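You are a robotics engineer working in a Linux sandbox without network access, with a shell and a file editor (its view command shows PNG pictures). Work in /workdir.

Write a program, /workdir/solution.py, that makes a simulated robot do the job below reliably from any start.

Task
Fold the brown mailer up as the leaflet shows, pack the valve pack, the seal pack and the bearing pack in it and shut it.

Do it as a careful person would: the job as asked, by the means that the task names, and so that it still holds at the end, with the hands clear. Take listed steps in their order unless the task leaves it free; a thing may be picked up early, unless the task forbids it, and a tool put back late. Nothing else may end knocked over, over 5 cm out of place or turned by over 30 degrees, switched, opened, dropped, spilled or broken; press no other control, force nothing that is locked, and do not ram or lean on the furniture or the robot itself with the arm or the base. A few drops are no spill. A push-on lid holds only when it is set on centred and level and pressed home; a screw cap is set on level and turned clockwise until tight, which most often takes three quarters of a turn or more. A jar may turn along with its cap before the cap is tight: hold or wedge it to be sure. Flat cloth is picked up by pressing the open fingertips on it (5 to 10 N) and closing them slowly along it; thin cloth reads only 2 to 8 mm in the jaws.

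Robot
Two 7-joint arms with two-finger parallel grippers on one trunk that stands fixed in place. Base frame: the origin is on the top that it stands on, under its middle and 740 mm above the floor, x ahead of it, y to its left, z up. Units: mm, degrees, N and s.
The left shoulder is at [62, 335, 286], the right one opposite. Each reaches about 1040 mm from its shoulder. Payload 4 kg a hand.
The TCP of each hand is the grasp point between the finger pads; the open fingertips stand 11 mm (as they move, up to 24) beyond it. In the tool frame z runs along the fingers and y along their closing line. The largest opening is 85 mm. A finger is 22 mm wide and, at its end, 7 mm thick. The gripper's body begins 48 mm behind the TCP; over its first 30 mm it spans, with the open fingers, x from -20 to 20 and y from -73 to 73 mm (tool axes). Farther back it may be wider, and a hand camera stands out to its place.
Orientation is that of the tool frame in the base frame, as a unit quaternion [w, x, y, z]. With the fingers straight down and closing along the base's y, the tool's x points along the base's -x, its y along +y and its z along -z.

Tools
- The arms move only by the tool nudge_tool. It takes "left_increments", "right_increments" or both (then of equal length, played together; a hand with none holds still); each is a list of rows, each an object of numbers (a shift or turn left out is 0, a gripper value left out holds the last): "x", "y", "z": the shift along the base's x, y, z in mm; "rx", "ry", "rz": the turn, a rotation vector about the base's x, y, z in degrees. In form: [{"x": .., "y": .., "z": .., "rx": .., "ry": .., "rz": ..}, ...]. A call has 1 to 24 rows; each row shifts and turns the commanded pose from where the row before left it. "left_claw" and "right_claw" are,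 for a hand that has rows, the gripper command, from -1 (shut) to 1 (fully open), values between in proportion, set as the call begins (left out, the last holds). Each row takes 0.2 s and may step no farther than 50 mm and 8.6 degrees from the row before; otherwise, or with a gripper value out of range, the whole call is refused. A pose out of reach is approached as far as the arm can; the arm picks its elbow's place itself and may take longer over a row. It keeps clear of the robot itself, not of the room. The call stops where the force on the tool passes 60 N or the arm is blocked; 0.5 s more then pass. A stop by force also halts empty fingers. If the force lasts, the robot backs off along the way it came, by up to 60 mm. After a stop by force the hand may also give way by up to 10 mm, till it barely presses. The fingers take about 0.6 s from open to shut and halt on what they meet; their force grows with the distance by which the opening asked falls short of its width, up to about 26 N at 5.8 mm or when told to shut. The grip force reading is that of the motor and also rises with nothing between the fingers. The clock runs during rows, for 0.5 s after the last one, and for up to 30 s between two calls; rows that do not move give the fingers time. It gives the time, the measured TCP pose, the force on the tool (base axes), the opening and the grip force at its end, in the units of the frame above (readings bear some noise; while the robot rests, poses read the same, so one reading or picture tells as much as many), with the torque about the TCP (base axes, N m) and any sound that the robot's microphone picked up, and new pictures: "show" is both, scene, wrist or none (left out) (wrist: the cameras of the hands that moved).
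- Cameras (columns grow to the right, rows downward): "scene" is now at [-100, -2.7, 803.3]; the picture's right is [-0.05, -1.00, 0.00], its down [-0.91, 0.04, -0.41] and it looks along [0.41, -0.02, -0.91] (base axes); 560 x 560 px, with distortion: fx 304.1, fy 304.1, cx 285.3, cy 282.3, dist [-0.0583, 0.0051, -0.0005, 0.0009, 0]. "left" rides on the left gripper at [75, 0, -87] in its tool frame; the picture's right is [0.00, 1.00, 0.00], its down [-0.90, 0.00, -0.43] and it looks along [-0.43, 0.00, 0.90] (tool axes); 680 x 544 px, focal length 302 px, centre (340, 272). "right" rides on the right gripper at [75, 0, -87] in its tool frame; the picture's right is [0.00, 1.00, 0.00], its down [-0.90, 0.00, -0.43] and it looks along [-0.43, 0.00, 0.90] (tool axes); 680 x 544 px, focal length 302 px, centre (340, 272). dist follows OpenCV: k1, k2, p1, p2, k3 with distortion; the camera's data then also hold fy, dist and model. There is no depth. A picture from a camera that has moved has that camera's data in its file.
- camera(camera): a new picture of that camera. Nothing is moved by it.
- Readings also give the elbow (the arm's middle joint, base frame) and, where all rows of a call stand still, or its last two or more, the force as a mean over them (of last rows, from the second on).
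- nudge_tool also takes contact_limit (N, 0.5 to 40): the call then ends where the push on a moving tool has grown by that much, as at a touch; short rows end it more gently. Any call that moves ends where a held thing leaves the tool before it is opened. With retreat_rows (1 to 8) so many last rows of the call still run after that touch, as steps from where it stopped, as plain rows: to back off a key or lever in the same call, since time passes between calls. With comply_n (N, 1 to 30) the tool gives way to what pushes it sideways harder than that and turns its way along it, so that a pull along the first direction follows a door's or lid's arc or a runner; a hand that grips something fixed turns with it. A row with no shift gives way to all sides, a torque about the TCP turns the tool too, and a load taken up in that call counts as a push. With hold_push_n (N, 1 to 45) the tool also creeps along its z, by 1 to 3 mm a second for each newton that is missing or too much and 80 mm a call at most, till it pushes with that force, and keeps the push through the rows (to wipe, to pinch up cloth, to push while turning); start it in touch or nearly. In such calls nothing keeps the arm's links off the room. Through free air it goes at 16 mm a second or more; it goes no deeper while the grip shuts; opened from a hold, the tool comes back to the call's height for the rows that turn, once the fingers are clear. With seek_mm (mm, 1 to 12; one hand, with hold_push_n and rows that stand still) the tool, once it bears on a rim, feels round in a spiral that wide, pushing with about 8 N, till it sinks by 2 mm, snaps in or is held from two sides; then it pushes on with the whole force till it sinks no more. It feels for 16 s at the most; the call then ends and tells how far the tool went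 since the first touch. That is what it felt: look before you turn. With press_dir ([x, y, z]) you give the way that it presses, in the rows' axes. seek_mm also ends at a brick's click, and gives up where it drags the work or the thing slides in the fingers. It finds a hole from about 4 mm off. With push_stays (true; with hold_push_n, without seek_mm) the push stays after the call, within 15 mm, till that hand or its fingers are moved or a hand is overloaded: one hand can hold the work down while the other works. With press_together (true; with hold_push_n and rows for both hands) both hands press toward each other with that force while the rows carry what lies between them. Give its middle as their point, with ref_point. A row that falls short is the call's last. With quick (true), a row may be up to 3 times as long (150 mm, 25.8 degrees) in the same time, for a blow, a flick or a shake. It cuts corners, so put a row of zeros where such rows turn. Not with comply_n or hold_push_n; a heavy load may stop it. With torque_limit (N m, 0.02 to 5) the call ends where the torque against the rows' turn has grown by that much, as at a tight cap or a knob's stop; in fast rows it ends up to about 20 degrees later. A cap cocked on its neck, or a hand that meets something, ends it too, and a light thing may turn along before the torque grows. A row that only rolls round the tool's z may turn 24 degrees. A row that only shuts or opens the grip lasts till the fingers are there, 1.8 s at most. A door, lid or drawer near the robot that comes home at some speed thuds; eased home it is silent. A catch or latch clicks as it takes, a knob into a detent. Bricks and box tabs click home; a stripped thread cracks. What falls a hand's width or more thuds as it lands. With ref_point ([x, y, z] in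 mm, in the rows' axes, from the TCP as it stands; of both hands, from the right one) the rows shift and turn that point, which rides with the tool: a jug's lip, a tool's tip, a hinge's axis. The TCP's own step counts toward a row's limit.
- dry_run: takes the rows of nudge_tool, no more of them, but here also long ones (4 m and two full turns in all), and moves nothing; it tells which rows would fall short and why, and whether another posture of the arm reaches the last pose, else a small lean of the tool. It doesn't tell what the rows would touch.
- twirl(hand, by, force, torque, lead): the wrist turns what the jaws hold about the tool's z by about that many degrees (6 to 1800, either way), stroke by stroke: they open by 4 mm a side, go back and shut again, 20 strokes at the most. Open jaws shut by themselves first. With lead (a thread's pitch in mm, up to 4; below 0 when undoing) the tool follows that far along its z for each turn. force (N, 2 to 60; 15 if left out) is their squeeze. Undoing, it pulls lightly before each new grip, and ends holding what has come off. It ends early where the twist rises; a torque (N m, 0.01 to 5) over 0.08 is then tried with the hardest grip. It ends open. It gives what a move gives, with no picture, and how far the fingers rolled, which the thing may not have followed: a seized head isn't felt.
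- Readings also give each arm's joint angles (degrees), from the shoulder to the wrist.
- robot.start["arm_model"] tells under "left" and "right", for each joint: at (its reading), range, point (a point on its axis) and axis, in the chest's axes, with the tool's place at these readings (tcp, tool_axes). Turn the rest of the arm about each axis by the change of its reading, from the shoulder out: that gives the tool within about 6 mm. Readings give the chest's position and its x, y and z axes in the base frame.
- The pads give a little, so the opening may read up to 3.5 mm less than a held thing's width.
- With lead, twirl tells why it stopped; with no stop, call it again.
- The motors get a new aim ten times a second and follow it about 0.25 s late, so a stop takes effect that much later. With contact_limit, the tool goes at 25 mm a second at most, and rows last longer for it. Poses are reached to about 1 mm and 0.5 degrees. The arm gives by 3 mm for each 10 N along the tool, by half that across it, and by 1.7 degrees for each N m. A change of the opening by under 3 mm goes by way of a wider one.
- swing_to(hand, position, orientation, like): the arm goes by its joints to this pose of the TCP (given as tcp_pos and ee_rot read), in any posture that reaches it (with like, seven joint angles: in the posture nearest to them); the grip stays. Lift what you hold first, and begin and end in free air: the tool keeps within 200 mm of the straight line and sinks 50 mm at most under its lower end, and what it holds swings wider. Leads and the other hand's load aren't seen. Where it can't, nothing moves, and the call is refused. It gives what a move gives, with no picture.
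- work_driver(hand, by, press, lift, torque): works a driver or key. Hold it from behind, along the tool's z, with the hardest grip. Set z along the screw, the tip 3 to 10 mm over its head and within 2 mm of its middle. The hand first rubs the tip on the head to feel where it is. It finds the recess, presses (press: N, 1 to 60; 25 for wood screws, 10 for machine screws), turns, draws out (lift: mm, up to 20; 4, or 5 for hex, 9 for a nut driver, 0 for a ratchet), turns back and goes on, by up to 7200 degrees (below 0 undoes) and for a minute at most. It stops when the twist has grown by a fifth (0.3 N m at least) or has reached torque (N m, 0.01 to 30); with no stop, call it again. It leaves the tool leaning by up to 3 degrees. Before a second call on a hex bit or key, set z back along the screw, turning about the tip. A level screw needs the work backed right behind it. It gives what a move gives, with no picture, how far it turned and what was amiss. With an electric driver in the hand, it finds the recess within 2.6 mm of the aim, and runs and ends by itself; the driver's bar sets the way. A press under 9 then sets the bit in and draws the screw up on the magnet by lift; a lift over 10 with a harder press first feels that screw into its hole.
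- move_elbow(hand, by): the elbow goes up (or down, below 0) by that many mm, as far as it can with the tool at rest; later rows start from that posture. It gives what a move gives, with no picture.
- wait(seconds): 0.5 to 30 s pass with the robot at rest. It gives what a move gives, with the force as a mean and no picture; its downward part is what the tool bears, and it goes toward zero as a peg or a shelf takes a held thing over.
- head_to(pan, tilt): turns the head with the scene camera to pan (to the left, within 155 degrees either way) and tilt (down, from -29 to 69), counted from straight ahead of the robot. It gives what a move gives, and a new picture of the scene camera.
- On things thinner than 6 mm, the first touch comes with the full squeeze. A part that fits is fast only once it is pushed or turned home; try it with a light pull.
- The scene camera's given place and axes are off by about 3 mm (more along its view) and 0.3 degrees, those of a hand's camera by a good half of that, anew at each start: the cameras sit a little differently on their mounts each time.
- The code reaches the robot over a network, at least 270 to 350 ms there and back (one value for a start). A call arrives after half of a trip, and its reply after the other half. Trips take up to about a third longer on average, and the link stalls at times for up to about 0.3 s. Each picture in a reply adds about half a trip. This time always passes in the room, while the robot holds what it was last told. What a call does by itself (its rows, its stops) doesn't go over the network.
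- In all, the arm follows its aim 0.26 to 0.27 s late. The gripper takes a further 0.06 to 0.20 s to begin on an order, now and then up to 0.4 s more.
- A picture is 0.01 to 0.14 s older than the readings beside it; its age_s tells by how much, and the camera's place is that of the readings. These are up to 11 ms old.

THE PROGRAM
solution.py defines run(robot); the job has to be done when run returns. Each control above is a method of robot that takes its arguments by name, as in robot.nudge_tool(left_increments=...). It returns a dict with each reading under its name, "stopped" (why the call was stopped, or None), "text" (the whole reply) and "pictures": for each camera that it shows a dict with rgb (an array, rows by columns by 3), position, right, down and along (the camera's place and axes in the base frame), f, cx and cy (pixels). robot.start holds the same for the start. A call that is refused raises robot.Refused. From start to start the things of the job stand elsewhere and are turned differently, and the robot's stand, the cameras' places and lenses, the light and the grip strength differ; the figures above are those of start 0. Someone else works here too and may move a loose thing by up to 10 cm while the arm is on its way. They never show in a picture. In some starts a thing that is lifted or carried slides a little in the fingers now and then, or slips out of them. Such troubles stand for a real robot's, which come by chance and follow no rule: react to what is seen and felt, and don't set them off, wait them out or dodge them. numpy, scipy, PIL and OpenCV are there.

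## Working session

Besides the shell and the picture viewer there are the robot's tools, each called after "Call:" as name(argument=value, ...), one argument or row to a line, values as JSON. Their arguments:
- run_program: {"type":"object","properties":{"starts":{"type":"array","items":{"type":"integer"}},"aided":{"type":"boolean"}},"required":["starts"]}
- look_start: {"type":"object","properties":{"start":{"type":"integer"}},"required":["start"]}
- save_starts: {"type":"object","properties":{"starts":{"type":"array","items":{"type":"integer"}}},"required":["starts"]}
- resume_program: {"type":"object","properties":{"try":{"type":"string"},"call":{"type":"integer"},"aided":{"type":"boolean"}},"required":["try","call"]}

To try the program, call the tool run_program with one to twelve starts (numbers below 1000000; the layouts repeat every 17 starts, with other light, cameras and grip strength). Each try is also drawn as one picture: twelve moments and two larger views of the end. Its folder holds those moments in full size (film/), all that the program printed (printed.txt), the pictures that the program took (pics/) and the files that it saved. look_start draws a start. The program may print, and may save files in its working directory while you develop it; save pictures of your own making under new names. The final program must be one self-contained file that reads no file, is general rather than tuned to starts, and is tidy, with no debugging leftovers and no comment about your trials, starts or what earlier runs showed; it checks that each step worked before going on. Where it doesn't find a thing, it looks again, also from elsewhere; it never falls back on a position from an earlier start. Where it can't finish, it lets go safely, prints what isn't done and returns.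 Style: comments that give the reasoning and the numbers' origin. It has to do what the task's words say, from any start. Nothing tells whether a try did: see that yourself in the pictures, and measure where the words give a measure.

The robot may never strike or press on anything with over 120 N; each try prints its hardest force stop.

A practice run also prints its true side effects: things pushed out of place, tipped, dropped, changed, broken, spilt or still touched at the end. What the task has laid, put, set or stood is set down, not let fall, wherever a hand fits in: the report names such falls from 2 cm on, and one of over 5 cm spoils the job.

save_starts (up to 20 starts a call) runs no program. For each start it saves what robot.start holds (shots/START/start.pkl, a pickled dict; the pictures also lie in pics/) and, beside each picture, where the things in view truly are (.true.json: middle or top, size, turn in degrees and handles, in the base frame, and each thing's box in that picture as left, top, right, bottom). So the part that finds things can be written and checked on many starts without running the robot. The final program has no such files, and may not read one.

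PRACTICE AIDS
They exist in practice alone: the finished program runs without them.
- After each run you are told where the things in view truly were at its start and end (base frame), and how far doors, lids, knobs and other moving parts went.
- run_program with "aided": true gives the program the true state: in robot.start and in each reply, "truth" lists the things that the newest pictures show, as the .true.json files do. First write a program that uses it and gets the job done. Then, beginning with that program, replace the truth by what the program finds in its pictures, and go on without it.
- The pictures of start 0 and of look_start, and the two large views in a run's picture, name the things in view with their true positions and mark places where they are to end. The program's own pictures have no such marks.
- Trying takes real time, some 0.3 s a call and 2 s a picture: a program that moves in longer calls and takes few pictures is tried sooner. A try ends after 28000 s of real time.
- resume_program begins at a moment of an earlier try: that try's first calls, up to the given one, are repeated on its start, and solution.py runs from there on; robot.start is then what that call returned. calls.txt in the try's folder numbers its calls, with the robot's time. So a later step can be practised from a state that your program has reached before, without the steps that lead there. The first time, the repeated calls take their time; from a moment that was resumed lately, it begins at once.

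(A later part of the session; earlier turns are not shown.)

```bash
cd /workdir; cat dev/plans.py
```

```text
# ------------------------------------------------------------------- plans
# Each way of doing a step is a Plan: hand poses in the mailer frame. A step
# offers many, with different leans and rolls of the hand, so that one of them
# suits an arm wherever the mailer lies.
# A way of holding also has the jaws' opening at each pose, the force to press
# with, and the folds that it brings about.

Plan = collections.namedtuple("Plan", "poses opening cost push jaws newtons folds", defaults=(0, 0, None, (), 0, {}))

CAMERAS = (-V, V, U, -U)
GRIP_JAWS = 30.0
# The shut fingers end 22 by 15 mm; 6 mm farther up they are 26 mm thick.
FINGERTIP = np.array([(x, s * y, z) for y, z in ((7.5, 0), (13, -6)) for x in (-PAD_X, PAD_X) for s in (1, -1)])


def lean(out=0, back=0, camera=-V):
    """Tool axes of a hand that points down, its body leaning toward +u (out) and +v (back)."""
    return turn(U, -back) @ turn(V, out) @ frame(-W, camera)


def put(point, axes, part=END):
    """The TCP pose that puts a part of the tool on a point."""
    return np.asarray(point, float) - axes @ part, axes


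def standing(point, axes):
    """The shut fingers with their lowest corner at the point's height."""
    return put(np.asarray(point, float) - (FINGERTIP @ axes.T)[:, 2].min() * W, axes)


def against(box, panel, flat, axes):
    """The shut hand laid on a panel's outer face, its tip at that point of the blank or as near as it gets."""
    normal = -box.panel(panel)[0][:, 2]
    pose = put(box.on(panel, (*flat, 0)) + (FINGERTIP @ axes.T @ -normal).max() * normal, axes)
    face = box.on(panel, PANEL_POINTS[panel]) + HINGE_W * normal
    return shifted(pose, hand_overlap(pose, 0, face, normal) * normal)


def fingers_first(pose, box, panel, within=38):
    """Whether the fingertips, and not the hand's body, bear on the panel."""
    axes, shift = box.panel(panel)
    return (shift - pose[0] - pose[1] @ END) @ axes[:, 2] < within


def backed_off(pose, cloud, way, margin, opening=0):
    """The pose shifted along a way till it is clear of the cloud."""
    while hand_gap(pose, opening, cloud) < margin:
        pose = shifted(pose, 8 * way)
    return pose


def clears(poses, opening, clouds, margin=3.0):
    return all(hand_gap(p, opening, c) > margin for p, c in zip(poses, clouds))


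def above_table(poses, opening, least=7.0):
    return all(hand_corners(p, opening)[:, 2].min() > least for p in poses)


BITE, BITE_N = 8.0, 16.0
PRISED = (0, 2.5, 6, 11, 18, 26, 35, 45, 56, 67, 79, 91, 103, 115)


def prising(box, panel, edge, push, axes):
    """A flat panel prised up by its 3 mm edge to 115 degrees, from where it springs back to about 58.

    The second pose is on the table before the edge. The finger is then aimed a bite
    into it (the arm gives, up to 1.8 N a mm across the tool and 3.3 along it), so
    that friction carries the edge along its arc. A fresh crease resists with
    about 3 N at the edge, which takes a bite of at least 11 N."""
    corners = FINGERTIP[:4] @ axes.T
    lead = corners @ (push - 3 * W)
    part = END + FINGERTIP[:4][lead > lead.max() - 0.5].mean(0)
    edge = np.array([*edge, 0.0])
    poses = [put(edge + ahead * push + up * W, axes, part) for ahead, up in ((-7, 13), (-6, -1.2))]
    for angle in PRISED:
        point = box.folded(bent(panel, angle)).on(panel, edge + BITE * (1 - angle / 250) * push)
        poses.append(put(point - np.interp(angle, (0, 18), (1.2, 0.5)) * W, axes, part))
    return poses + [shifted(poses[-1], 30 * W - 22 * push)]


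def holds(states, places):
    """Ways to press the card on the table that stay clear of its raised parts in all these states."""
    cloud = np.vstack([state.points() for state in states])
    cloud = cloud[cloud[:, 2] > 6]
    plans = []
    for place, (out, back), camera in itertools.product(
            places, [(0, 0), (12, 0), (-12, 0), (0, 12), (0, -12), (22, 0), (-22, 0), (0, 22), (0, -22), (0, -36)], CAMERAS):
        pose = standing((*place, CARD), lean(out, back, camera))
        poses = [shifted(pose, 12 * W), shifted(pose, W)]
        if clears(poses, 0, [cloud] * 2, 2):
            cost = np.hypot(*np.subtract(place, places[0])) / 50 + np.hypot(out, back) / 6
            plans.append(Plan(poses, 0, cost, jaws=(0, 0), newtons=34))
    return plans


def side_folds(s, outer, roll):
    """Of the two creases beside the wall's top, the one next to the inner wall gives first."""
    return {("outer", s): outer, ("top", s): max(roll - 100, 0) * 9 / 8, ("inner", s): min(roll, 100) - max(roll - 100, 0) / 8}


# The four panels with a free edge that are short enough to be prised up:
# (way to the edge, its distance from the floor's middle, places along it).
# The places avoid the front wall's thumb notch and the inner walls' tabs.
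ENDS = {"front": (-V, FRONT_V, (30, -30, 65, -65)), "tuck": (V, TUCK_V, (0, 35, -35, 60, -60)),
        ("inner", 1): (U, INNER_U, (0,)), ("inner", -1): (-U, INNER_U, (0,))}


def bent(panel, angle):
    return side_folds(panel[1], 0, angle) if panel[0] == "inner" else {panel: angle}


def prisings(box, panel):
    """An end panel prised up, the narrow side of the fingers to its edge."""
    way, far, places = ENDS[panel]
    along = np.cross(way, W)
    plans = []
    for at, tilt, camera in itertools.product(places, (0, 15, -15, 28, -28), (way, -way)):
        axes = turn(way, tilt) @ frame(-W, camera)
        poses = prising(box, panel, (far * way + at * along)[:2], -way, axes)
        plans.append(Plan(poses, 0, abs(at) / 20 + abs(tilt) / 6, -way))
    return plans


def grips(states, panel, tilts=(0, 15, -15, 30, -30), jaws=GRIP_JAWS):
    """An end panel held between the pads, 33 mm deep, through these states; the first pose is the approach."""
    way, far, places = ENDS[panel]
    along = np.cross(way, W)
    clouds = [state.points(without=[panel]) for state in states]
    plans = []
    for at, tilt, camera in itertools.product(places, tilts, (along, -along)):
        grip = put((far - 33) * way + at * along + HINGE_W * W, turn(W, tilt) @ frame(-way, camera))
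        poses = [state.carry(panel, grip) for state in states]
        if clears(poses, 0, clouds) and above_table(poses[:1], jaws, 3):
            poses = [states[0].local(state.place(pose)) for state, pose in zip(states, poses)]
            plans.append(Plan([drawn(poses[0], 50), *poses], jaws, abs(at) / 20 + abs(tilt) / 6))
    return plans


def wall_pushes(box):
    """The front wall pushed from outside to 141 degrees, from where it springs back to about 80."""
    states = [box.folded({"front": a}) for a in (box.folds["front"], *range(63, 142, 13), 115, 92, 76)]
    plans = []
    for u, out, back, camera in itertools.product((35, -35, 70, -70), (0, 14, -14, 28, -28), (-10, -24), CAMERAS):
        poses = [against(state, "front", (u, -FLOOR_V - 47), lean(out, back, camera)) for state in states]
        if above_table(poses, 0) and fingers_first(poses[0], states[0], "front"):
            poses = [shifted(poses[0], -20 * V), *poses, shifted(poses[-1], -25 * V)]
            plans.append(Plan(poses, 0, abs(out) / 6 + abs(u) / 25 + 2 * abs(camera[0])))
    return plans


def sweeps(box, flap, angles, places, leans):
    """A flap swept round by the shut fingers. Leans are (out, back) at the start and at the end, and their cost."""
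    s = flap[1]
    states = [box.folded({flap: a}) for a in angles]
    clouds = [state.points(without=[flap]) for state in states]
    plans = []
    for (first, last, cost), camera in itertools.product(leans, CAMERAS):
        poses = []
        for state, place, cloud, share in zip(states, places, clouds, np.clip(np.maximum.accumulate(angles) / 110, 0, 1)):
            out, back = np.add(first, share * np.subtract(last, first))
            poses.append(against(state, flap, place, lean(s * out, back, camera)))
            if hand_gap(poses[-1], 0, cloud) < 1 or not fingers_first(poses[-1], state, flap):
                break
        else:
            if above_table(poses, 0):
                plans.append(Plan(poses, 0, cost))
    return plans


def ear_sweeps(box, name, s):
    """An ear swept to 150 degrees, from where it springs back to about 80.

    The finger starts at the ear's end, clear of the lid's wing, and ends low
    down, where it has little leverage on the wall. One that leans across the
    ear hooks over its top edge, and so starts higher."""
    k = 1 if name == "back ear" else -1
    angles = np.array([min(box.folds[name, s], 0) - 7, *range(10, 151, 20), 120, 90, 66])
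    plans = []
    for first, last in [(0, 0), (-12, -12), (-24, -24), (-24, -14), (12, 12), (12 * k, 0), (0, -14)]:
        places = np.column_stack([s * (WALL_U + np.interp(angles, (0, 20, 60), (61, 56, 46))),
                                  k * (FLOOR_V + np.interp(angles, (20, 110), (46 if first * k < -20 else 37, 24)))])
        leans = [((out, first), (late, last), abs(out - 15) / 10 + abs(first - last) / 8 + abs(last) / 8)
                 for out, late in [(0, 0), (12, 12), (24, 12), (36, 24)]]
        plans += sweeps(box, (name, s), angles, places, leans)
    return plans


def wing_sweeps(box, s):
    """A wing of the upright lid swept to 152 degrees; held there, it springs back to nearly a right angle."""
    angles = np.array([box.folds["wing", s] - 16, *range(12, 153, 20), 120, 90, 66])
    leans = [((out, first), (late, last), abs(out - 15) / 10 + abs(first - last) / 12)
             for out, late in [(0, 0), (15, 15), (30, 30), (15, 30), (30, 15)]
             for first, last in [(0, -20), (0, -35), (-12, -25), (-12, -40), (12, -20)]]
    return sweeps(box, ("wing", s), angles, [(s * (LID_U + 41), BACK_V + 90)] * len(angles), leans)


def ear_holds(box, s):
    """Both long walls drawn upright and the box held down, by two fingertips on the top edges of this side's ears.

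    The ears stand 5 mm too high for the roll while the walls lean out, and
    friction locks them there. They are also carried inward, so that the press
    falls inside the floor's edge and the box cannot tip."""
    goal = {"front": 93, "back": 93, ("front ear", s): 112, ("back ear", s): 112}
    plans = []
    for out, camera in itertools.product((0, -10, 10), (U, -U)):
        poses, jaws = [], []
        for share, press in ((0, -13), (0, 5), (0.35, 5), (0.7, 5), (0.95, 5)):
            state = box.folded({n: box.folds[n] + share * (a - box.folds[n]) for n, a in goal.items()})
            front, back = (state.on((n, s), (s * 151, k * 120, HINGE_W)) for n, k in (("front ear", -1), ("back ear", 1)))
            jaws.append(min(back[1] - front[1] - PAD_T, 85))
            tips = (front + back) / 2 + (abs(front - back)[2] / 2 - press) * W
            poses.append(put(tips, lean(s * out, 0, camera), reach(jaws[-1]) * W))
        if clears(poses[:1], jaws[0], [box.points(without=[("front ear", s), ("back ear", s)])], 0):
            plans.append(Plan(poses, jaws[0], abs(out) / 6, jaws=jaws, newtons=11, folds=goal))
    return plans


ROLL_JAWS = (44.0, 30.0, 18.0, 9.3)
SANDWICH_U = 104.85


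def rolls(box, s):
    """An inner wall rolled over: the upper finger bends it in, then the jaws close over both walls.

    The hand ends leaning along the wall, so that the edge of its palm can press the wall's top."""
    plans = []
    for first, last in itertools.product((-8, -16, -28), (-36, -40)):
        def astride(jaws, half, back):
            """Both fingertips on the V of the upright outer wall and the inner wall."""
            leg = (jaws / 2 - 3.15 - HINGE_W * cos(half)) / sin(half) if half else 50
            top = np.array([s * (FLOOR_U - 3.15 * cos(half)), 0, 65.2 + 3.15 * sin(half)])
            axes = turn(V, s * half) @ lean(0, back, -V)
            point = top + (leg * cos(half) - HINGE_W * sin(half)) * lean(s * half)[:, 2]
            return put(point - (8 + 0.8 * (back - first)) * V, axes, reach(jaws) * W)

        wide = ROLL_JAWS[0]
        poses = [shifted(astride(wide, 45, first), (s * u, 0, w)) for u, w in ((117, 23), (82, 28), (52, 31), (34, 28), (20, 21), (8, 11))]
        poses += [astride(wide, half, back) for half, back in zip((45, 38, 32, 27, 24, 22), np.linspace(first, last, 6))]
        poses += [astride(jaws, np.degrees(np.arcsin(max(jaws / 2 - 4.65, 0) / 46)).round(1), last) for jaws in ROLL_JAWS[1:]]
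        lid = box.points(without=[n for n in PANELS if n not in ("lid", "tuck", ("wing", s))])
        if clears(poses, wide, [lid] * len(poses)) and above_table(poses, wide, 4):
            plans.append(Plan(poses, wide, abs(first + 8) / 6 + abs(last + 36) / 3))
    return plans


def tuck_holds(box):
    """The upright lid held by its tuck flap and pressed down, so that the box stays put."""
    return [Plan([*plan.poses, plan.poses[-1]], GRIP_JAWS, plan.cost, jaws=(GRIP_JAWS, GRIP_JAWS, 0), newtons=12)
            for plan in grips([box], "tuck")]


RIM_W, RIM_JAWS = 66.7, 62.0


def rim_holds():
    """The box pressed down by two fingertips on the outer edge of a side wall's top, beside the lid's way."""
    plans = []
    for s, v, out in itertools.product((1, -1), (14, -10), (13, 20)):
        pose = put((s * 102, v, RIM_W + 7 * sin(out)), lean(s * out, 0, s * U), (-PAD_X, 0, reach(RIM_JAWS)))
        plans.append(Plan([shifted(pose, 14 * W), shifted(pose, W)], RIM_JAWS, out / 2 - v / 10, jaws=(RIM_JAWS,) * 2, newtons=32))
    return plans


def lid_down(box):
    """How far the lid is down from upright; the back wall's own lean counts too."""
    return box.folds["back"] + box.folds["lid"] - 90


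def with_lid(box, down):
    return box.folded({"lid": down + 90 - box.folds["back"]})


def lid_pushes(box, down, rest):
    """The lid pushed so far down by the shut fingers on its outside, and let up again to where it will rest."""
    angles = (lid_down(box) - 12, *np.linspace(lid_down(box), down, 9), (down + rest) / 2, rest - 12)
    plans = []
    for u, out, back, camera in itertools.product((0, 35, -35), (0, 14, -14), (0, 12), CAMERAS):
        poses = [against(with_lid(box, a), "lid", (u, LID_V - 24), lean(out, back * (1 - a / 45), camera)) for a in angles]
        if fingers_first(poses[1], box, "lid"):
            plans.append(Plan(poses, 0, abs(u) / 20 + abs(out) / 4))
    return plans


SHUT_JAWS, TUCK_TOUCH = 52.0, 37.0


def shuttings(box):
    """The half-shut lid with its corner between the open fingers: one presses the lid, the other bends the tuck flap in.

    The flap has to be past 103 degrees to get behind the front wall; the arm's give costs some 12
    more. It swings clear of that wall up to a lid angle of 60. Then the hand rocks back over the lid's finger."""
    lid, tuck = lid_down(box), box.folds["tuck"]
    way = [(lid - 8, tuck - 5), *zip(np.linspace(min(lid + 3, 58), np.clip(lid + 8, 53, 60), 6), np.linspace(tuck + 6, 120, 6)),
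           (63, 120), (70, 120)]
    half, tips = SHUT_JAWS / 2, reach(SHUT_JAWS)
    plans = []
    for u, out, most, camera in itertools.product((0, 30, -30), (0, 12, -12), (10, -2), (U, -U)):
        poses = []
        for lid, tuck in way:
            state = with_lid(box, lid).folded({"tuck": tuck})
            back = 90 - lid - np.degrees(np.arcsin(TUCK_TOUCH * sin(tuck) / SHUT_JAWS))
            axes = turn(U, -min(back, most)) @ lean(out, 0, camera)
            side = np.sign(axes[1, 1])
            ends = np.array([(x, -side * (half + y), tips) for x in (-PAD_X, PAD_X) for y in (0, PAD_T)])
            normal = state.panel("tuck")[0][:, 2]
            depth = ends @ axes.T @ normal
            point = state.on("tuck", (u, LID_V + TUCK_TOUCH, 0)) - (depth.max() - depth[::2].mean()) * normal
            poses.append(put(point, axes, ends[::2].mean(0)))
        for lid, from_corner, back in ((72, 48, -6), (76, 38, 6), (81, 34, 8), (86, 34, 6), (90, 34, 3), (93, 34, 2)):
            point = with_lid(box, lid).on("lid", (u, LID_V - from_corner, -PAD_X * sin(abs(out))))
            poses.append(put(point, turn(U, -back) @ lean(out, 0, camera), (0, side * half, tips)))
        cost = abs(u) / 12 + abs(out) / 2 + (10 - most) / 6
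        plans.append(Plan([shifted(poses[0], 15 * W), *poses], SHUT_JAWS, cost))
    return plans


# ------------------------------------------------------------------- steps
# A Step: the ways of doing it, the ways of holding the mailer meanwhile, and
# the folds that it should leave. A crease that was bent to some angle springs
# back by 0.45 of it and 3 degrees more, and by 8 less after 10 s there.

CREEP = 10
Step = collections.namedtuple("Step", "plans holds folds")


def side_holds(s, states):
    return holds(states, [(-45 * s, -10), (0, -10), (-70 * s, -10), (-45 * s, 20)])


def prising_up(box, panel):
    if panel == "front":
        holding = holds([box.folded({"front": 100})], [(u, v) for v in (35, 52) for u in (30, -30, 70, -70)])
    else:
        holding = side_holds(panel[1], [box.folded(side_folds(panel[1], 90, 135))])
    return Step(prisings(box, panel), holding, bent(panel, 58 if panel == "front" else 48))


# Straight stretches of the flat blank's edge on the +u side, each with the way to push it.
EDGES = [((215, 61.7), -V), ((215, -61.7), V), ((WING_U, 210), -U), ((92.5, 283), -U), ((167.3, -96), -U), ((124, -126), V)]


def swung(box, pivot, angle):
    """The mailer turned about one of its points."""
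    about = box.to_base((*pivot, 0))
    return box.moved(*(about + turn(W, angle) @ (box.origin - about))[:2], box.yaw + angle)


def swinging(box, pivot, angle):
    """The flat blank turned about a finger that presses it lightly, by another that pushes its edge."""
    states = [swung(box, pivot, a) for a in np.linspace(0, angle, 1 + abs(angle) // 5)]
    plans = []
    for (edge, push), s, tilt, side in itertools.product(EDGES, (1, -1), (0, 18, -18), (1, -1)):
        edge, push = np.array([s * edge[0], edge[1], 0]), push * (s, 1, 1)
        if np.cross(edge - (*pivot, 0), push)[2] * np.sign(angle) > 130:
            pose = standing(edge - PAD_X * push - 1.5 * W, turn(push, tilt) @ frame(-W, side * push))
            poses = [box.local(state.place(pose)) for state in states]
            clear = states[-1].place(shifted(pose, 15 * W - 8 * push))
            plans.append(Plan([shifted(pose, 15 * W - 8 * push), shifted(pose, -8 * push), *poses, box.local(clear)], 0, abs(tilt) / 6))
    return Step(plans, [hold._replace(newtons=10) for hold in holds([box], [pivot])], {})


MIDDLE = np.array([0, 70.0, 0])


def towed(box, goal, bow=(0, 0), long_way=False):
    """States on the way to the goal's place: the blank turns about its middle, which follows a bow."""
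    spin = wrap(goal.yaw - box.yaw)
    start = np.array([*box.to_base(MIDDLE)[:2], box.yaw])
    way = np.array([*(goal.to_base(MIDDLE)[:2] - start[:2]), spin - 360 * np.sign(spin) * long_way])
    count = max(1, (np.hypot(*way[:2]) + 2 * np.hypot(*bow)) / 25, abs(way[2]) / 5)
    places = [start + t * way + 4 * t * (1 - t) * np.array([*bow, 0]) for t in np.linspace(0, 1, int(np.ceil(count)) + 1)]
    return [box.moved(*((x, y) - turn(W, yaw)[:2] @ MIDDLE), yaw) for x, y, yaw in places]


# The front wall in hand is carried at 80 degrees. Before it is let go it is bent
# to 112 anew, so that it rests at about 58 for the next finger to get behind it.
CARRIED, LEFT_OFF, CARRY_JAWS = 80, (88, 96, 104, 112, 96, 80, 68), 72.0
TIP_UP, TIP_OVER = range(10, 101, 10), (107, 114, 121, 128, 135, 141)
TIP_BACK = (130, 120, 105, 90, 76, 62, 48, 36, 24, 12, 0)


def front_grips(box, states=()):
    """Grips on the front wall: the approach, the carrying pose, the poses of letting go, then those for these states."""
    carried = [box.folded({"front": a}) for a in (CARRIED, *LEFT_OFF)]
    return [plan._replace(opening=CARRY_JAWS) for plan in grips([*carried, *states], "front")]


def tipping_states(box):
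    """The floor tipped over the lid and laid back with the back wall standing.

    The front wall is opened out meanwhile, so that the hand that holds it need hardly turn."""
    angles = [(a, a) for a in (*TIP_UP, *TIP_OVER)] + [(a, max(a, 76)) for a in TIP_BACK]
    return [box.folded({"floor": a, "back": back, "front": CARRIED - 0.84 * a}) for a, back in angles]


def tipping(box):
    """The back wall carries too much card to be prised up, so the floor is bent up from it instead."""
    states = tipping_states(box)
    holding = holds(states[len(TIP_UP) - 3:len(TIP_UP)], [(u, v) for v in (115, 150) for u in (45, -45, 80, -80)])
    return Step(front_grips(box, states), [hold._replace(newtons=20) for hold in holding], {"back": 66})


def overfolding(box):
    holding = holds([box.folded({"front": 141})], [(u, v) for v in (15, 30) for u in (45, -45, 75, -75)])
    return Step(wall_pushes(box), holding, {"front": 80})


def ear_folding(box, ear):
    """The sweep also pushes the ear's wall a little farther up."""
    wall = PANELS[ear][0]
    holding = side_holds(ear[1], [box.folded({ear: a}) for a in (120, 150)])
    return Step(ear_sweeps(box, *ear), holding, {ear: 78, wall: max(box.folds[wall], min(box.folds[wall] + 4, 76))})


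ROLL_LEFT = 18


def outer_lifting(box, s):
    """The outer wall lifted by the inner one, which hangs on it.

    Wide jaws take in an inner wall that is up to 18 degrees flatter than the grip, and so the hand stays off the table."""
    outer = box.folds["outer", s]
    roll = max(box.folds["top", s] + box.folds["inner", s], 58 - outer)
    states = [box.folded(side_folds(s, max(a, outer), np.interp(a, (45, 96), (roll, ROLL_LEFT)))) for a in (*range(0, 97, 8), 80, 65, 50)]
    holding = side_holds(s, [box.folded(side_folds(s, 90, 135))])
    return Step(grips(states, ("inner", s), jaws=52.0), holding, side_folds(s, 47, 46))


UPRIGHT = {"front": 90, "back": 90}


def rolling(box, s):
    """The first side that is rolled locks both long walls upright; till then the other hand keeps them so."""
    if not box.rolled():
        holding = ear_holds(box, -s)
    else:
        holding = side_holds(s, [box.folded(side_folds(s, 90, a)) for a in (90, 135)])
    locked = UPRIGHT | {ear: 90 for ear in EARS if ear[1] == s} | side_folds(s, 90, 180)
    return Step(rolls(box.folded({"back": 92}), s), holding, locked)


def wing_folding(box, s):
    return Step(wing_sweeps(box, s), tuck_holds(box), {("wing", s): 86})


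def tuck_folding(box):
    """The hand that bends the tuck flap draws the lid back meanwhile, to have room to turn."""
    tucks, lids = (*range(10, 111, 10), 90, 70, 55), (*np.linspace(-2, -22, 11), -18, -14, -10)
    states = [box.folded({"tuck": max(tuck, box.folds["tuck"]), "lid": lid}) for tuck, lid in zip(tucks, lids)]
    return Step(grips([box, *states], "tuck", (0, 20, -20, 40, -40, 55, -55)), rim_holds(), {"tuck": 55, "lid": -5})


def lid_lowering(box, down=82, rest=45):
    """At 82 degrees the wings are in and the tuck flap is just over the front wall."""
    return Step(lid_pushes(box, down, rest), rim_holds(), {"lid": with_lid(box, rest).folds["lid"]})


def shutting(box):
    return Step(shuttings(box), rim_holds(), {"lid": with_lid(box, 91).folds["lid"], "tuck": 88})


def rehearsal():
    """The steps that are done at the work place, each with the mailer as it should be before it."""
    box = Mailer(0, 0, 0, {"front": 58, "back": 66})
    for step, *part in [(overfolding,), *((ear_folding, ear) for ear in EARS),
                        (prising_up, ("inner", 1)), (outer_lifting, 1), (prising_up, ("inner", -1)), (outer_lifting, -1),
                        (rolling, 1), (rolling, -1), (wing_folding, 1), (wing_folding, -1), (tuck_folding,), (lid_lowering,), (shutting,)]:
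        step = step(box, *part)
        yield box, step
        box = box.folded(step.folds)


# ------------------------------------------------------- moving the packs
# Pack frame: origin under its middle, x along it, z up.

# Place along the box and the hand's lean there. The knuckles are wider than the
# room beside the side walls, so the outer two packs are set down on their inner
# edge; the narrowest goes between them last.
BERTHS = {"valve pack": (-58, 20), "seal pack": (57, -20), "bearing pack": (-1, 0)}


def berth(box, name, width):
    """The pose of a pack as it touches the box's floor."""
    u, tilt = BERTHS[name]
    edge = np.sign(tilt) * width / 2 * U
    return box.place((edge - turn(V, tilt) @ edge + (u, -3, CARD), turn(V, tilt) @ turn(W, 90)))


def stowed(pack, box):
    """Whether a pack lies in the box, clear of where the wings and the tuck flap go down."""
    u, v, _ = box.from_base(pack.corners()).T
    return abs(u).max() < 90 and -54 < v.min() and v.max() < 70


def grasps(pack):
    """Ways to grip a pack across its width, or lengthwise if it is short, as poses in its own frame."""
    length, width, height = pack.size
    plans = []
    for (across, spin), tilt, camera in itertools.product(((width, 0), (length, 90)), (0, 15, -15, 30, -30, 45, -45), (U, -U)):
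        axes = turn(W, spin) @ turn(V, tilt) @ frame(-W, camera)
        pose = put((0, 0, max(height - 11, 1 + PAD_X * sin(abs(tilt)))), axes, reach(across) * W)
        if across < 65:
            plans.append(Plan([pose], min(across + 26, 85), abs(tilt) / 3 + spin / 30, jaws=(across,)))
    return plans


def within(outer, pose):
    """A pose that is given in the frame of another, in the base frame."""
    return outer[0] + outer[1] @ pose[0], outer[1] @ pose[1]
```

```bash
cd /workdir; cat dev/core.py; cat dev/rig.py
```

```text
import collections
import contextlib
import functools
import itertools
import re

import cv2
import numpy as np
from scipy.linalg import block_diag
from scipy.spatial.distance import cdist
from scipy.spatial.transform import Rotation

HANDS = ("left", "right")
OTHER = {"left": "right", "right": "left"}
U, V, W = np.eye(3)


# ---------------------------------------------------------------- geometry

def sin(deg):
    return np.sin(np.radians(deg))


def cos(deg):
    return np.cos(np.radians(deg))


def unit(v):
    v = np.asarray(v, float)
    return v / np.linalg.norm(v)


def turn(axis, deg):
    """Rotation matrix about a unit axis (Rodrigues)."""
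    x, y, z = axis
    k = np.array([[0, -z, y], [z, 0, -x], [-y, x, 0]], float)
    return np.eye(3) + sin(deg) * k + (1 - cos(deg)) * k @ k


def frame(z, x):
    """Tool axes with the fingers along z and the camera's side toward x."""
    z = unit(z)
    x = unit(np.asarray(x, float) - z * (z @ x))
    return np.column_stack([x, np.cross(z, x), z])


def heading(deg):
    return np.array([cos(deg), sin(deg), 0.0])


def wrap(deg):
    return (deg + 180) % 360 - 180


def between(a, b, t):
    """The pose (place, axes) at share t of the way from pose a to pose b."""
    step = Rotation.from_matrix(b[1] @ a[1].T).as_rotvec()
    return a[0] + t * (b[0] - a[0]), Rotation.from_rotvec(t * step).as_matrix() @ a[1]


def shifted(pose, shift):
    return pose[0] + shift, pose[1]


def drawn(pose, mm):
    """The pose drawn back along the fingers."""
    return pose[0] - mm * pose[1][:, 2], pose[1]


def stack(poses):
    return np.array([p[0] for p in poses]), np.array([p[1] for p in poses])


def gap(a, b):
    """Shift (mm) and turn (degrees) from pose a to pose b."""
    c = (np.trace(b[1] @ a[1].T) - 1) / 2
    return np.linalg.norm(b[0] - a[0]), np.degrees(np.arccos(np.clip(c, -1, 1)))


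def refine(poses, mm, deg):
    """The same path with no step over mm or deg."""
    out = [poses[0]]
    for a, b in zip(poses, poses[1:]):
        shift, angle = gap(a, b)
        n = int(max(1, np.ceil(shift / mm), np.ceil(angle / deg)))
        out += [between(a, b, k / n) for k in range(1, n)] + [b]
    return out


# -------------------------------------------------------------- the mailer
# Mailer frame: origin under the floor's middle, u along the floor, v toward
# the lid, w up. Outlines are those of the flat blank in mm, measured in
# rectified hand-camera pictures. The card is 3 mm thick and bends about its
# middle layer.

CARD = 3.0
HINGE_W = CARD / 2
FLOOR_U, FLOOR_V = 108.0, 66.5
WALL_U, FRONT_V, BACK_V = 105.3, 129.5, 129.2
OUTER_U, TOP_U, INNER_U = 171.7, 178.0, 239.0
LID_U, LID_V, WING_U, TUCK_V = 97.0, 259.0, 150.7, 315.5


def mirrored(half):
    return half + [(-u, v) for u, v in half[::-1]]


def make_panels():
    """name: (parent, point on the crease, axis that folds it inward, outline).

    The floor's own angle tips the whole mailer about the back wall's crease."""
    panels = {
        "floor": (None, (0, FLOOR_V), -U, mirrored([(FLOOR_U, -FLOOR_V), (FLOOR_U, FLOOR_V)])),
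        "front": ("floor", (0, -FLOOR_V), -U, mirrored(
            [(4, -120.3), (8.5, -124), (10, -FRONT_V), (WALL_U, -FRONT_V), (WALL_U, -FLOOR_V)])),
        "back": ("floor", (0, FLOOR_V), U, mirrored([(WALL_U, FLOOR_V), (WALL_U, BACK_V)])),
        "lid": ("back", (0, BACK_V), U, mirrored([(LID_U, BACK_V), (LID_U, LID_V)])),
        "tuck": ("lid", (0, LID_V), U, mirrored(
            [(92.5, LID_V), (92.5, 298), (90, 306.5), (84, 313), (76, TUCK_V)])),
    }
    ear = [(WALL_U, 70.3), (163.5, 70.3), (167.3, 74), (167.3, 111.5), (143, 124.5), (WALL_U, 127.3)]
    tabs = [(INNER_U, 22.5), (242, 24.5), (242, 45.5), (INNER_U, 47.5)]
    inner = [(INNER_U, 60.7), (TOP_U, 63.2)]
    sides = {
        "front ear": ("front", WALL_U, [(u, -v) for u, v in ear]),
        "back ear": ("back", WALL_U, ear),
        "outer": ("floor", FLOOR_U, [(FLOOR_U, -67.5), (OUTER_U, -67.5), (OUTER_U, 67.5), (FLOOR_U, 67.5)]),
        "top": ("outer", OUTER_U, [(OUTER_U, -63.3), (TOP_U, -63.3), (TOP_U, 63.3), (OUTER_U, 63.3)]),
        "inner": ("top", TOP_U, [(u, -v) for u, v in (tabs + inner)[::-1]] + tabs + inner),
        "wing": ("lid", LID_U, [(LID_U, 131.5), (110, 135), (125, 146), (138, 162), (WING_U, 186),
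                                (WING_U, 233.5), (LID_U, 251.5)]),
    }
    for s in (1, -1):
        for name, (parent, at, outline) in sides.items():
            parent = parent if parent in panels else (parent, s)
            panels[name, s] = (parent, (s * at, 0), -s * V, [(s * u, v) for u, v in outline])
    return panels


def fill(outline, pitch):
    """Points on a flat outline and inside it, about pitch apart, in the middle layer."""
    ring = np.array(outline, np.float32)
    points = [a + (b - a) * t for a, b in zip(ring, np.roll(ring, -1, 0))
              for t in np.arange(0, 1, 1 / np.ceil(np.linalg.norm(b - a) / pitch))]
    low, high = ring.min(0), ring.max(0)
    points += [(u, v) for u in np.arange(low[0], high[0], pitch) for v in np.arange(low[1], high[1], pitch)
               if cv2.pointPolygonTest(ring, (float(u), float(v)), True) > pitch / 2]
    return np.column_stack([np.array(points), np.full(len(points), HINGE_W)])


def rim(outline, pitch):
    """Points along a flat outline, clear of its corners, and the way along it at each."""
    ring = np.column_stack([outline, np.full(len(outline), HINGE_W)])
    sides = [(a, b - a, int(np.linalg.norm(b - a) / pitch)) for a, b in zip(ring, np.roll(ring, -1, 0))]
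    return np.array([(a + side * (k + 0.5) / n, unit(side)) for a, side, n in sides for k in range(n)]).swapaxes(0, 1)


PANELS = make_panels()
EARS = [(name, s) for s in (1, -1) for name in ("back ear", "front ear")]
PANEL_POINTS = {name: fill(panel[3], 10) for name, panel in PANELS.items()}
PANEL_RIMS = {name: rim(panel[3], 6) for name, panel in PANELS.items()}


def line_of(name):
    """A panel and those that it hangs on."""
    return [name, *line_of(PANELS[name][0])] if name else []


class Mailer:
    """Where the mailer lies and how far each crease is folded (degrees)."""

    def __init__(self, x, y, yaw, folds=None):
        self.x, self.y, self.yaw = x, y, yaw
        self.origin = np.array([x, y, 0.0])
        self.axes = turn(W, yaw)
        self.folds = {name: 0.0 for name in PANELS} | (folds or {})
        self.placed = {}

    def folded(self, folds):
        return Mailer(self.x, self.y, self.yaw, self.folds | folds)

    def rolled(self):
        """How many of the inner walls have been rolled in."""
        return sum(int(self.folds["top", s] > 75) for s in (1, -1))

    def moved(self, x, y, yaw):
        box = Mailer(x, y, yaw)
        box.folds, box.placed = self.folds, self.placed
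        return box

    def panel(self, name):
        """Turn and shift that take a point of the flat blank to the mailer frame."""
        if name not in self.placed:
            parent, at, axis, _ = PANELS[name]
            axes, shift = self.panel(parent) if parent else (np.eye(3), np.zeros(3))
            fold, at = turn(axis, self.folds[name]), np.array([*at, HINGE_W])
            self.placed[name] = axes @ fold, shift + axes @ (at - fold @ at)
        return self.placed[name]

    def on(self, name, flat):
        axes, shift = self.panel(name)
        return np.asarray(flat, float) @ axes.T + shift

    def carry(self, name, pose):
        """Where a hand is that grips a panel, given its pose on the flat blank."""
        return self.on(name, pose[0]), self.panel(name)[0] @ pose[1]

    def to_base(self, points):
        return np.asarray(points, float) @ self.axes.T + self.origin

    def from_base(self, points):
        return (np.asarray(points, float) - self.origin) @ self.axes

    def place(self, pose):
        """A pose of the mailer frame in the base frame."""
        return self.to_base(pose[0]), self.axes @ pose[1]

    def local(self, pose):
        return self.from_base(pose[0]), self.axes.T @ pose[1]

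    def points(self, without=()):
        return np.vstack([self.on(n, p) for n, p in PANEL_POINTS.items() if n not in without])

    def faces(self):
        """Both faces of every panel as outlines in the base frame."""
        return [self.to_base(self.on(name, [(*corner, w) for corner in panel[3]]))
                for name, panel in PANELS.items() for w in (0, CARD)]

    def rims(self):
        """Points on all panels' rims in the base frame, with the way along the rim, the panel's normal and its number."""
        rows = []
        for k, (name, (points, along)) in enumerate(PANEL_RIMS.items()):
            axes = self.axes @ self.panel(name)[0]
            rows.append((self.to_base(self.on(name, points)), along @ axes.T, axes[:, 2] + 0 * along, np.full(len(along), k)))
        return map(np.concatenate, zip(*rows))

    def crease(self, name):
        """A crease's axis and a point on it, in the base frame."""
        _, at, axis, _ = PANELS[name]
        return self.axes @ self.panel(name)[0] @ axis, self.to_base(self.on(name, (*at, HINGE_W)))


# ---------------------------------------------------------------- the robot

PAD_X, PAD_T = 11.0, 7.0


def reach(opening):
    """How far the fingertips stand beyond the TCP: the pads ride on a 57.5 mm link."""
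    return np.sqrt(57.5 ** 2 - (opening / 2 - 5.5) ** 2) - 33.3


END = reach(0) * W


@functools.lru_cache
def hand_boxes(opening):
    """The hand as boxes (middles, half sizes) in the tool frame, measured in pictures of it."""
    y, z, out = opening / 2, reach(opening), opening / 85
    boxes = [(-20, 20, -42, 42, -104, -48), (-38, 38, -38, 38, -160, -103), (-57, -30, -20, 20, -121, -83),
             (62, 101, -22, 22, -117, -80), (35, 85, -46, 46, -175, -135), (35, 70, -8, 8, -128, -100),
             (-43, 43, -43, 43, -330, -160)]
    for x, y0, y1, z0, z1 in [(PAD_X, y, y + PAD_T, z - 37, z), (PAD_X, y, y + 13, z - 40, z - 6),
                              (14, y, y + 22, z - 44, z - 25), (15, y, y + 33, z - 58, z - 42),
                              (20, y * 0.6, 48 + 28 * out, z - 76, z - 58),
                              (20, 0, 64 + 10 * out, -78 - 15 * out, z - 76)]:
        boxes += [(-x, x, y0, y1, z0, z1), (-x, x, -y1, -y0, z0, z1)]
    boxes = np.array(boxes, float)
    return (boxes[:, ::2] + boxes[:, 1::2]) / 2, (boxes[:, 1::2] - boxes[:, ::2]) / 2


CORNERS = np.array(list(itertools.product((-1, 1), repeat=3)), float)


def hand_corners(pose, opening, spare=0.0):
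    middles, halves = hand_boxes(opening)
    corners = (middles[:, None] + (halves[:, None] + spare) * CORNERS).reshape(-1, 3)
    return corners @ np.swapaxes(pose[1], -1, -2) + pose[0][..., None, :]


def near_hand(pose, points):
    local = (points - pose[0]) @ pose[1]
    return local[(np.abs(local - (20, 0, -150)) < (105, 100, 200)).all(1)]


def boxes_gap(points, middles, halves):
    """Least distance from the points to the boxes, up to 25."""
    beyond = np.abs(points[:, None] - middles) - halves
    return (np.linalg.norm(np.maximum(beyond, 0), axis=2) + np.minimum(beyond.max(2), 0)).min(initial=25.0)


def hand_gap(pose, opening, points):
    return boxes_gap(near_hand(pose, points), *hand_boxes(opening))


def hand_and_jaws_gap(pose, opening, points):
    """The second is the gap to the room between the fingers, which they may close on."""
    near = near_hand(pose, points)
    return boxes_gap(near, *hand_boxes(opening)), boxes_gap(near, END - 36 * W, (PAD_X, opening / 2 + PAD_T, 36))


def hand_overlap(pose, opening, points, way):
    """How far the hand has to go along a way to be clear of the points that are in it or just ahead."""
    middles, halves = hand_boxes(opening)
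    way = -way @ pose[1] + 1e-9
    offset = middles - near_hand(pose, points)[:, None]
    enter = ((offset - halves * np.sign(way)) / way).max(2)
    leave = ((offset + halves * np.sign(way)) / way).min(2)
    return leave[enter < np.minimum(leave, 20)].max(initial=0.0)


class Arm:
    """One arm as a shoulder, elbow and wrist with the elbow kept up; good to a few degrees.

    Its methods take one pose or arrays of them."""

    def __init__(self, start, hand):
        model = start["arm_model"][hand]
        chest, origin = np.array(start["chest axes"]).T, np.array(start["chest position"])
        point = np.array(model["point"]) @ chest.T + origin
        self.shoulder = np.array([*point[0, :2], point[1, 2]])
        self.upper = np.linalg.norm(point[3] - point[1])
        self.fore = np.linalg.norm(point[5] - point[3])
        self.tool = np.linalg.norm(np.array(model["tcp"]) - model["point"][5])
        self.limits = np.array(model["range"], float)
        # The two arms are mirror images, so their roll joints count opposite ways.
        sense = np.sign(model["axis"][0][2])
        self.signs = np.array([sense, 1, -sense, 1, -sense, 1, -sense])

    def joints(self, pose):
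        """Joint angles for a TCP pose; out of reach, those of the straight arm."""
        place, axes = pose
        way = place - self.tool * axes[..., 2] - self.shoulder
        far = np.linalg.norm(way, axis=-1)
        bend = np.arccos(np.clip((far ** 2 - self.upper ** 2 - self.fore ** 2) / (2 * self.upper * self.fore), -1, 1))
        swing = np.arctan2(way[..., 1], way[..., 0])
        lean = np.arccos(way[..., 2] / far) - np.arctan2(self.fore * np.sin(bend), self.upper + self.fore * np.cos(bend))
        x, y, z = np.moveaxis(axes, -2, 0)
        s, c, sf, cf = (f(a)[..., None] for a in (swing, lean + bend) for f in (np.sin, np.cos))
        under, across, along = cf * (c * x + s * y) - sf * z, c * y - s * x, sf * (c * x + s * y) + cf * z
        return self.signs * np.degrees(np.stack(
            [swing, lean, 0 * lean, bend, np.arctan2(across[..., 2], under[..., 2]),
             np.arccos(np.clip(along[..., 2], -1, 1)), np.arctan2(-along[..., 1], along[..., 0])], -1))

    def pose(self, joints):
        q = joints * self.signs
        upper = Rotation.from_euler("ZY", q[..., :2], degrees=True).as_matrix()
        fore = Rotation.from_euler("ZY", q[..., :2] + q[..., 2:4] * (0, 1), degrees=True).as_matrix()
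        axes = fore @ Rotation.from_euler("ZYZ", q[..., 4:] + (0, 0, 180), degrees=True).as_matrix()
        return self.shoulder + self.upper * upper[..., 2] + self.fore * fore[..., 2] + self.tool * axes[..., 2], axes

    def slack(self, q):
        """Way left to the nearest joint limit or to a straight elbow or wrist, roughly in mm at the hand."""
        limits = np.minimum(q - self.limits[:, 0], self.limits[:, 1] - q) * (3, 3, 3, 5, 3, 3, 1.5)
        slack = np.minimum(limits.min(-1), np.minimum(2 * (q[..., 3] - 25), 3 * (q[..., 5] - 8)))
        # Along a path, a roll joint that jumps by half a turn has run through its end stop.
        if q.ndim > 1:
            slack[..., 1:][np.abs(np.diff(q, axis=-2)).max(-1) > 150] = -100
        return slack

    def elbow(self, q):
        swing, lean = q[..., 0] * self.signs[0], q[..., 1]
< truncated lines 363-456 >
...t position"]

    def picture(self, camera):
        return self.robot.camera(camera=camera)["pictures"][camera]

    def turn_head(self, pan, tilt):
        self.reply = self.robot.head_to(pan=float(pan), tilt=float(tilt))
        return self.reply["pictures"]["scene"]

    def wait(self, seconds):
        self.reply = self.robot.wait(seconds=seconds)

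    # -- plain moves

    def play(self, paths, grip=None, step=45.0, swivel=8.0, rest=0, **options):
        """Run the hands through their poses side by side. Tells what stopped them, if anything did."""
        hands = list(paths)
        rows, at = [], {h: self.aim[h] for h in hands}
        for k in range(max(map(len, paths.values()))):
            goal = {h: paths[h][min(k, len(paths[h]) - 1)] for h in hands}
            n = int(max(1, *np.ceil([np.divide(gap(at[h], goal[h]), (step, swivel)).max() - 1e-6 for h in hands])))
            rows += [{h: between(at[h], goal[h], t / n) for h in hands} for t in range(1, n + 1)]
            at = goal
        rows += rows[-1:] * rest
        self.opening.update(grip or {})
        self.pressing -= set(hands)
        claws = {h + "_claw": float(np.clip(mm / 42.5 - 1, -1, 1)) for h, mm in (grip or {}).items()}
        while rows:
            steps = {h: increments([self.aim[h]] + [row[h] for row in rows[:24]]) for h in hands}
            self.reply = self.robot.nudge_tool(**{h + "_increments": steps[h] for h in hands}, **claws, **options)
            why = self.reply["stopped"] or "out of reach" * ("out of reach" in self.reply["text"])
            self.aim.update({h: self.commanded(h) if why or "hold_push_n" in options else rows[:24][-1][h] for h in hands})
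            # Card that slips from between open fingers also counts as a held thing that is lost.
            if "left the tool" in why and not self.gripping & set(hands):
                done = int(re.search(r"row (\d+)", why)[1])
                return self.play({h: [row[h] for row in rows[done:]] for h in hands}, **options) if rows[done:] else ""
            if why:
                return why
            del rows[:24]
        return ""

    def move(self, hand, poses, grip=None, **options):
        return self.play({hand: poses}, None if grip is None else {hand: grip}, **options)

    def stroke(self, hand, poses, grip=None, **options):
        """A move that nothing should stop."""
        if why := self.move(hand, poses, grip, **options):
            raise Slip(why)

    def settle(self, hand):
        """In free air the reading is the truth: the next rows then make up for what the arm is off by."""
        self.aim[hand] = self.pose(hand)

    def press(self, hand, newtons, shift=0):
        """Press straight down, and keep pressing while the other hand works."""
        self.move(hand, [shifted(self.aim[hand], shift)], rest=4, hold_push_n=newtons, push_stays=True, press_dir=[0, 0, -1])
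        self.pressing.add(hand)

    def brace(self, hand, newtons, against):
        """An arm that presses also pushes sideways, by up to 17 N. Shift it, at 1.5 N a mm, till it leans against this push."""
        for _ in range(2):
            wrong = (self.force(hand) - against) * (1, 1, 0)
            if np.linalg.norm(wrong) > 5:
                self.press(hand, newtons, wrong / 1.5)

    def lift_off(self, hand, mm=13):
        """A pressing hand is aimed 12 mm or more into the table and would drag the card along: it lifts straight up first."""
        for _ in range(3):
            self.aim[hand] = self.commanded(hand)
            self.move(hand, [shifted(self.pose(hand), mm * W)])
            if np.linalg.norm(self.force(hand)) < 3:
                break
        self.settle(hand)

    def raise_elbow(self, hand, within=60):
        """The elbow wanders as the hand moves; the plans assume it at its highest."""
        arm = self.arms[hand]
        off = arm.elbow(arm.joints(self.pose(hand))) - self.reply[hand + "_elbow"]
        if np.linalg.norm(off) > within:
            with contextlib.suppress(self.robot.Refused):
                self.reply = self.robot.move_elbow(hand=hand, by=float(max(off[2], 0) + 25))

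    def take_posture(self, hand, within):
        """Swing to the posture that the plans assume, unless all joints are within so many degrees of it."""
        place, axes = self.pose(hand)
        joints = self.arms[hand].joints((place, axes))
        if abs(wrap(joints - self.reply[hand + "_joint angles"])).max() > within:
            x, y, z, w = Rotation.from_matrix(axes).as_quat().tolist()
            with contextlib.suppress(self.robot.Refused):
                self.reply = self.robot.swing_to(hand=hand, position=place.tolist(), orientation=[w, x, y, z], like=joints.tolist())
                self.settle(hand)

    # -- planning

    def survey(self, hand, path, opening):
        """Room (mm) to the joint limits and the fixed things at each pose of a stacked path, and the arm's balls."""
        arm = self.arms[hand]
        q = arm.joints(path)
        room, balls = arm.slack(q), arm.balls(path, q, opening)
        for obstacle in self.obstacles:
            room = np.minimum(room, (obstacle(balls[..., 6:, :3]) - balls[..., 6:, 3]).min(-1))
        # The hand and its camera against both arms' feet and shoulders.
        for foot in self.arms.values():
            off = balls[..., 20:, :3] - foot.shoulder
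            off[..., 2] = np.maximum(off[..., 2], 0)
            room = np.minimum(room, (np.linalg.norm(off, axis=-1) - balls[..., 20:, 3] - 55).min(-1))
        return room, balls

    def margins(self, hand, path, opening, other, cloud):
        """At each pose of a stacked path: room for the arm, its gap to the other arm, two to the cloud, one to the table."""
        room, balls = self.survey(hand, path, opening)
        gaps = np.array([hand_and_jaws_gap(pose, opening, cloud) for pose in zip(*path)])
        if hand in self.laden:
            # A pack lies within 48 mm of the fingertips.
            gaps[:, 1] = cdist(path[0] + path[1] @ END, cloud).min(1) - 48
        return np.column_stack([room, ball_gap(balls, other), gaps, hand_corners(path, opening)[..., 2].min(1)])

    def free_path(self, hand, start, goal, other, cloud, opening):
        """A way that clears the card, the room and the other arm; None if none is found."""
        arm, ends = self.arms[hand], stack([start, goal])
        at_ends = np.vstack([self.margins(hand, stack([end]), opening, other, cloud) for end in (start, goal)]) - 2.5
        if at_ends[1, 1] < -2.5:
            return None

        def free(path):
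            """How many poses in a row are clear. The two ends are given, so less is asked near them."""
            away = np.maximum(cdist(path[0], ends[0]) - 45, 0)
            least = np.minimum((at_ends + 0.15 * away[..., None]).min(1), (10, 15, 15, 15, 35))
            return np.argmin([*(self.margins(hand, path, opening, other, cloud) >= least).all(1), False])

        def way_out(pose, height):
            for mm in (0, 60, 140):
                out = drawn(pose, mm)
                path = refine([pose, out, shifted(out, max(0, height - out[0][2]) * W)], 15, 8)
                if free(stack(path)) == len(path):
                    return path

        def advance(a, b):
            """The clear part of the straight way between two sets of joint angles, and whether that is all of it."""
            line = np.linspace(a, b, 2 + int(np.abs((b - a) * JOINT_MM).sum() / 25))
            count = 0
            for k in range(0, len(line), 8):
                count += free(arm.pose(line[k:k + 8]))
                if count < min(k + 8, len(line)):
                    break
            return line[:max(count, 1)], count == len(line)

        # As a person would: out, up, across and down.
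        for height in (0, 120, 200, 290, 360):
            up, down = way_out(start, height), way_out(goal, height)
            if up and down:
                line, whole = advance(arm.joints(up[-1]), arm.joints(down[-1]))
                if whole:
                    return thin(up + list(zip(*arm.pose(line))) + down[::-1])
        line = detour(arm, *arm.joints(ends), advance)
        return None if line is None else thin([start, *zip(*arm.pose(line)), goal])

    def can_carry(self, hand, start, goal, other, cloud):
        """Whether there is a way for a hand with a pack in it while the other hand is at that pose."""
        self.laden.add(hand)
        path = self.free_path(hand, start, goal, self.survey(OTHER[hand], stack([other]), 85)[1], cloud, 60)
        self.laden.remove(hand)
        return path is not None

    def route(self, goals, cloud, grip):
        """Moves that bring one hand or both through free air to their goals; None if there are none."""
        wide = {h: max(self.opening[h], grip.get(h, 0), round(self.width(h)) * (h in self.laden)) for h in HANDS}
        balls = lambda h, path: self.survey(h, stack(path), wide[h])[1]
        for legs in self.orders(goals):
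            at, paths = {h: self.pose(h) for h in HANDS}, []
            at.update({h: shifted(at[h], 13 * W) for h, _ in legs if h in self.pressing})
            for h, goal in legs:
                path = self.free_path(h, at[h], goal, balls(OTHER[h], [at[OTHER[h]]]), cloud, wide[h])
                if path is None:
                    break
                at[h] = goal
                paths.append((h, path))
            else:
                break
        else:
            return None
        moves = []
        while paths:
            (a, one), *paths = paths
            moves.append({a: one[1:]})
            if paths and paths[0][0] != a:
                b, two = paths[0]
                first, second = balls(a, one), balls(b, two)
                # Start the second arm as early as it stays clear of the first.
                for wait in range(0, len(one), 2):
                    if all(ball_gap(first[min(k, len(one) - 1)], second[min(k - wait, len(two) - 1)]) > 15
                           for k in range(wait + 1, len(one) + 1)):
                        moves[-1][b] = (two[:1] * wait + two)[1:]
                        del paths[0]
                        break
        return moves

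    def follow(self, moves, grip):
        """False if the robot itself ended the way early, as it does when an elbow has strayed toward the other arm."""
        for paths in moves:
            for h in self.pressing & set(paths):
                self.lift_off(h)
            for k in range(0, max(map(len, paths.values())), 20):
                leg = {h: path[k:k + 20] for h, path in paths.items() if path[k:]}
                stopped = self.play(leg, {h: mm for h, mm in grip.items() if h in leg})
                for h in leg:
                    self.raise_elbow(h)
                    if self.pose(h)[0][2] > 250 and not self.laden:
                        self.take_posture(h, 90)
                if re.search("force|blocked|left the tool", stopped):
                    raise Slip(stopped)
                if stopped:
                    return False
            for h in paths:
                self.settle(h)
        return True

    def go(self, goals, cloud, grip=None):
        """Route and follow. False if there is no way."""
        for _ in range(3):
            moves = self.route(goals, cloud, grip or {})
            if moves is None:
                return False
            if self.follow(moves, grip or {}):
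                return True
            for hand in set(HANDS) - self.pressing - (self.gripping - self.laden):
                self.raise_elbow(hand, 25)
        return False

    def orders(self, goals):
        """Orders in which the hands can go: directly, or with one of them drawn back first."""
        yield from itertools.permutations(goals.items())
        for h in HANDS:
            if (h not in self.pressing | self.gripping or h in goals) and (aside := self.parked(h)):
                rest = [(o, pose) for o, pose in goals.items() if o != h]
                yield [(h, aside), *rest, *([(h, goals[h])] if h in goals else [])]

    def overhead(self, hand, bearing, far=400, height=290):
        """Pointing down, the camera outermost; the bearing counts from its own shoulder, away from the other arm.

        Any nearer, the upper arm would stand upright, and there the arm may change its posture."""
        shoulder = self.arms[hand].shoulder
        out = heading(bearing * np.sign(shoulder[1]))
        return shoulder * (1, 1, 0) + far * out + height * W, frame(-W, out)

    def parked(self, hand, busy=None):
        return next(self.asides(hand, busy), None)

    def asides(self, hand, busy):
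        """Poses high up and out of the way of the room and of the balls that the other arm will fill."""
        arm = self.arms[hand]
        for bearing in (-13, 20, 50, -40, 80, 120):
            joints = arm.joints(self.overhead(hand, bearing))
            joints[6] = np.clip(arm.joints(self.aim[hand])[6], -100, 100)
            room, balls = self.survey(hand, arm.pose(joints[None]), 85)
            if room[0] > 10 and (busy is None or ball_gap(balls, busy)[0] > 20):
                yield arm.pose(joints)


def detour(arm, start, goal, advance):
    """Joint angles round what is in the way: random trees grow from both ends till they meet, then corners are cut."""
    dice = np.random.default_rng(0)
    trees = [[[start]], [[goal]]]

    def grow(tree, aim):
        way = min(tree, key=lambda way: np.abs((way[-1] - aim) * JOINT_MM).sum())
        line, whole = advance(way[-1], aim)
        if len(line) > 1:
            tree.append(way + [line[-1]])
        return way + [line[-1]], whole

    for k in range(300):
        own, far = trees[k % 2], trees[1 - k % 2]
        place, axes = arm.pose(own[dice.integers(len(own))][-1])
        swivel = Rotation.from_rotvec(dice.normal(0, dice.uniform(0, 0.4), 3)).as_matrix()
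        place = place + dice.normal(0, 110, 3) + max(300 - place[2], 0) * W * dice.uniform(0, 1.2)
        count = len(own)
        out, _ = grow(own, arm.joints((place, swivel @ axes)))
        if len(own) == count:
            continue
        back, whole = grow(far, out[-1])
        if whole:
            corners = (out + back[::-1])[::1 if k % 2 == 0 else -1]
            lines = []
            while len(corners) > 1:
                n = next((n for n in range(len(corners) - 1, 1, -1) if advance(corners[0], corners[n])[1]), 1)
                lines.append(np.linspace(corners[0], corners[n], 30))
                corners = corners[n:]
            return np.vstack(lines)


def thin(path):
    """Drop poses from a fine path so that the rest are about one full row apart."""
    out, last = [path[0]], 0
    for k in range(1, len(path) - 1):
        shift, angle = gap(out[-1], path[k + 1])
        extra = sum(gap(a, b)[0] for a, b in zip(path[last:k + 1], path[last + 1:])) - shift
        if shift > 45 or angle > 8 or extra > 3:
            out.append(path[k])
            last = k
    return out + [path[-1]]
```

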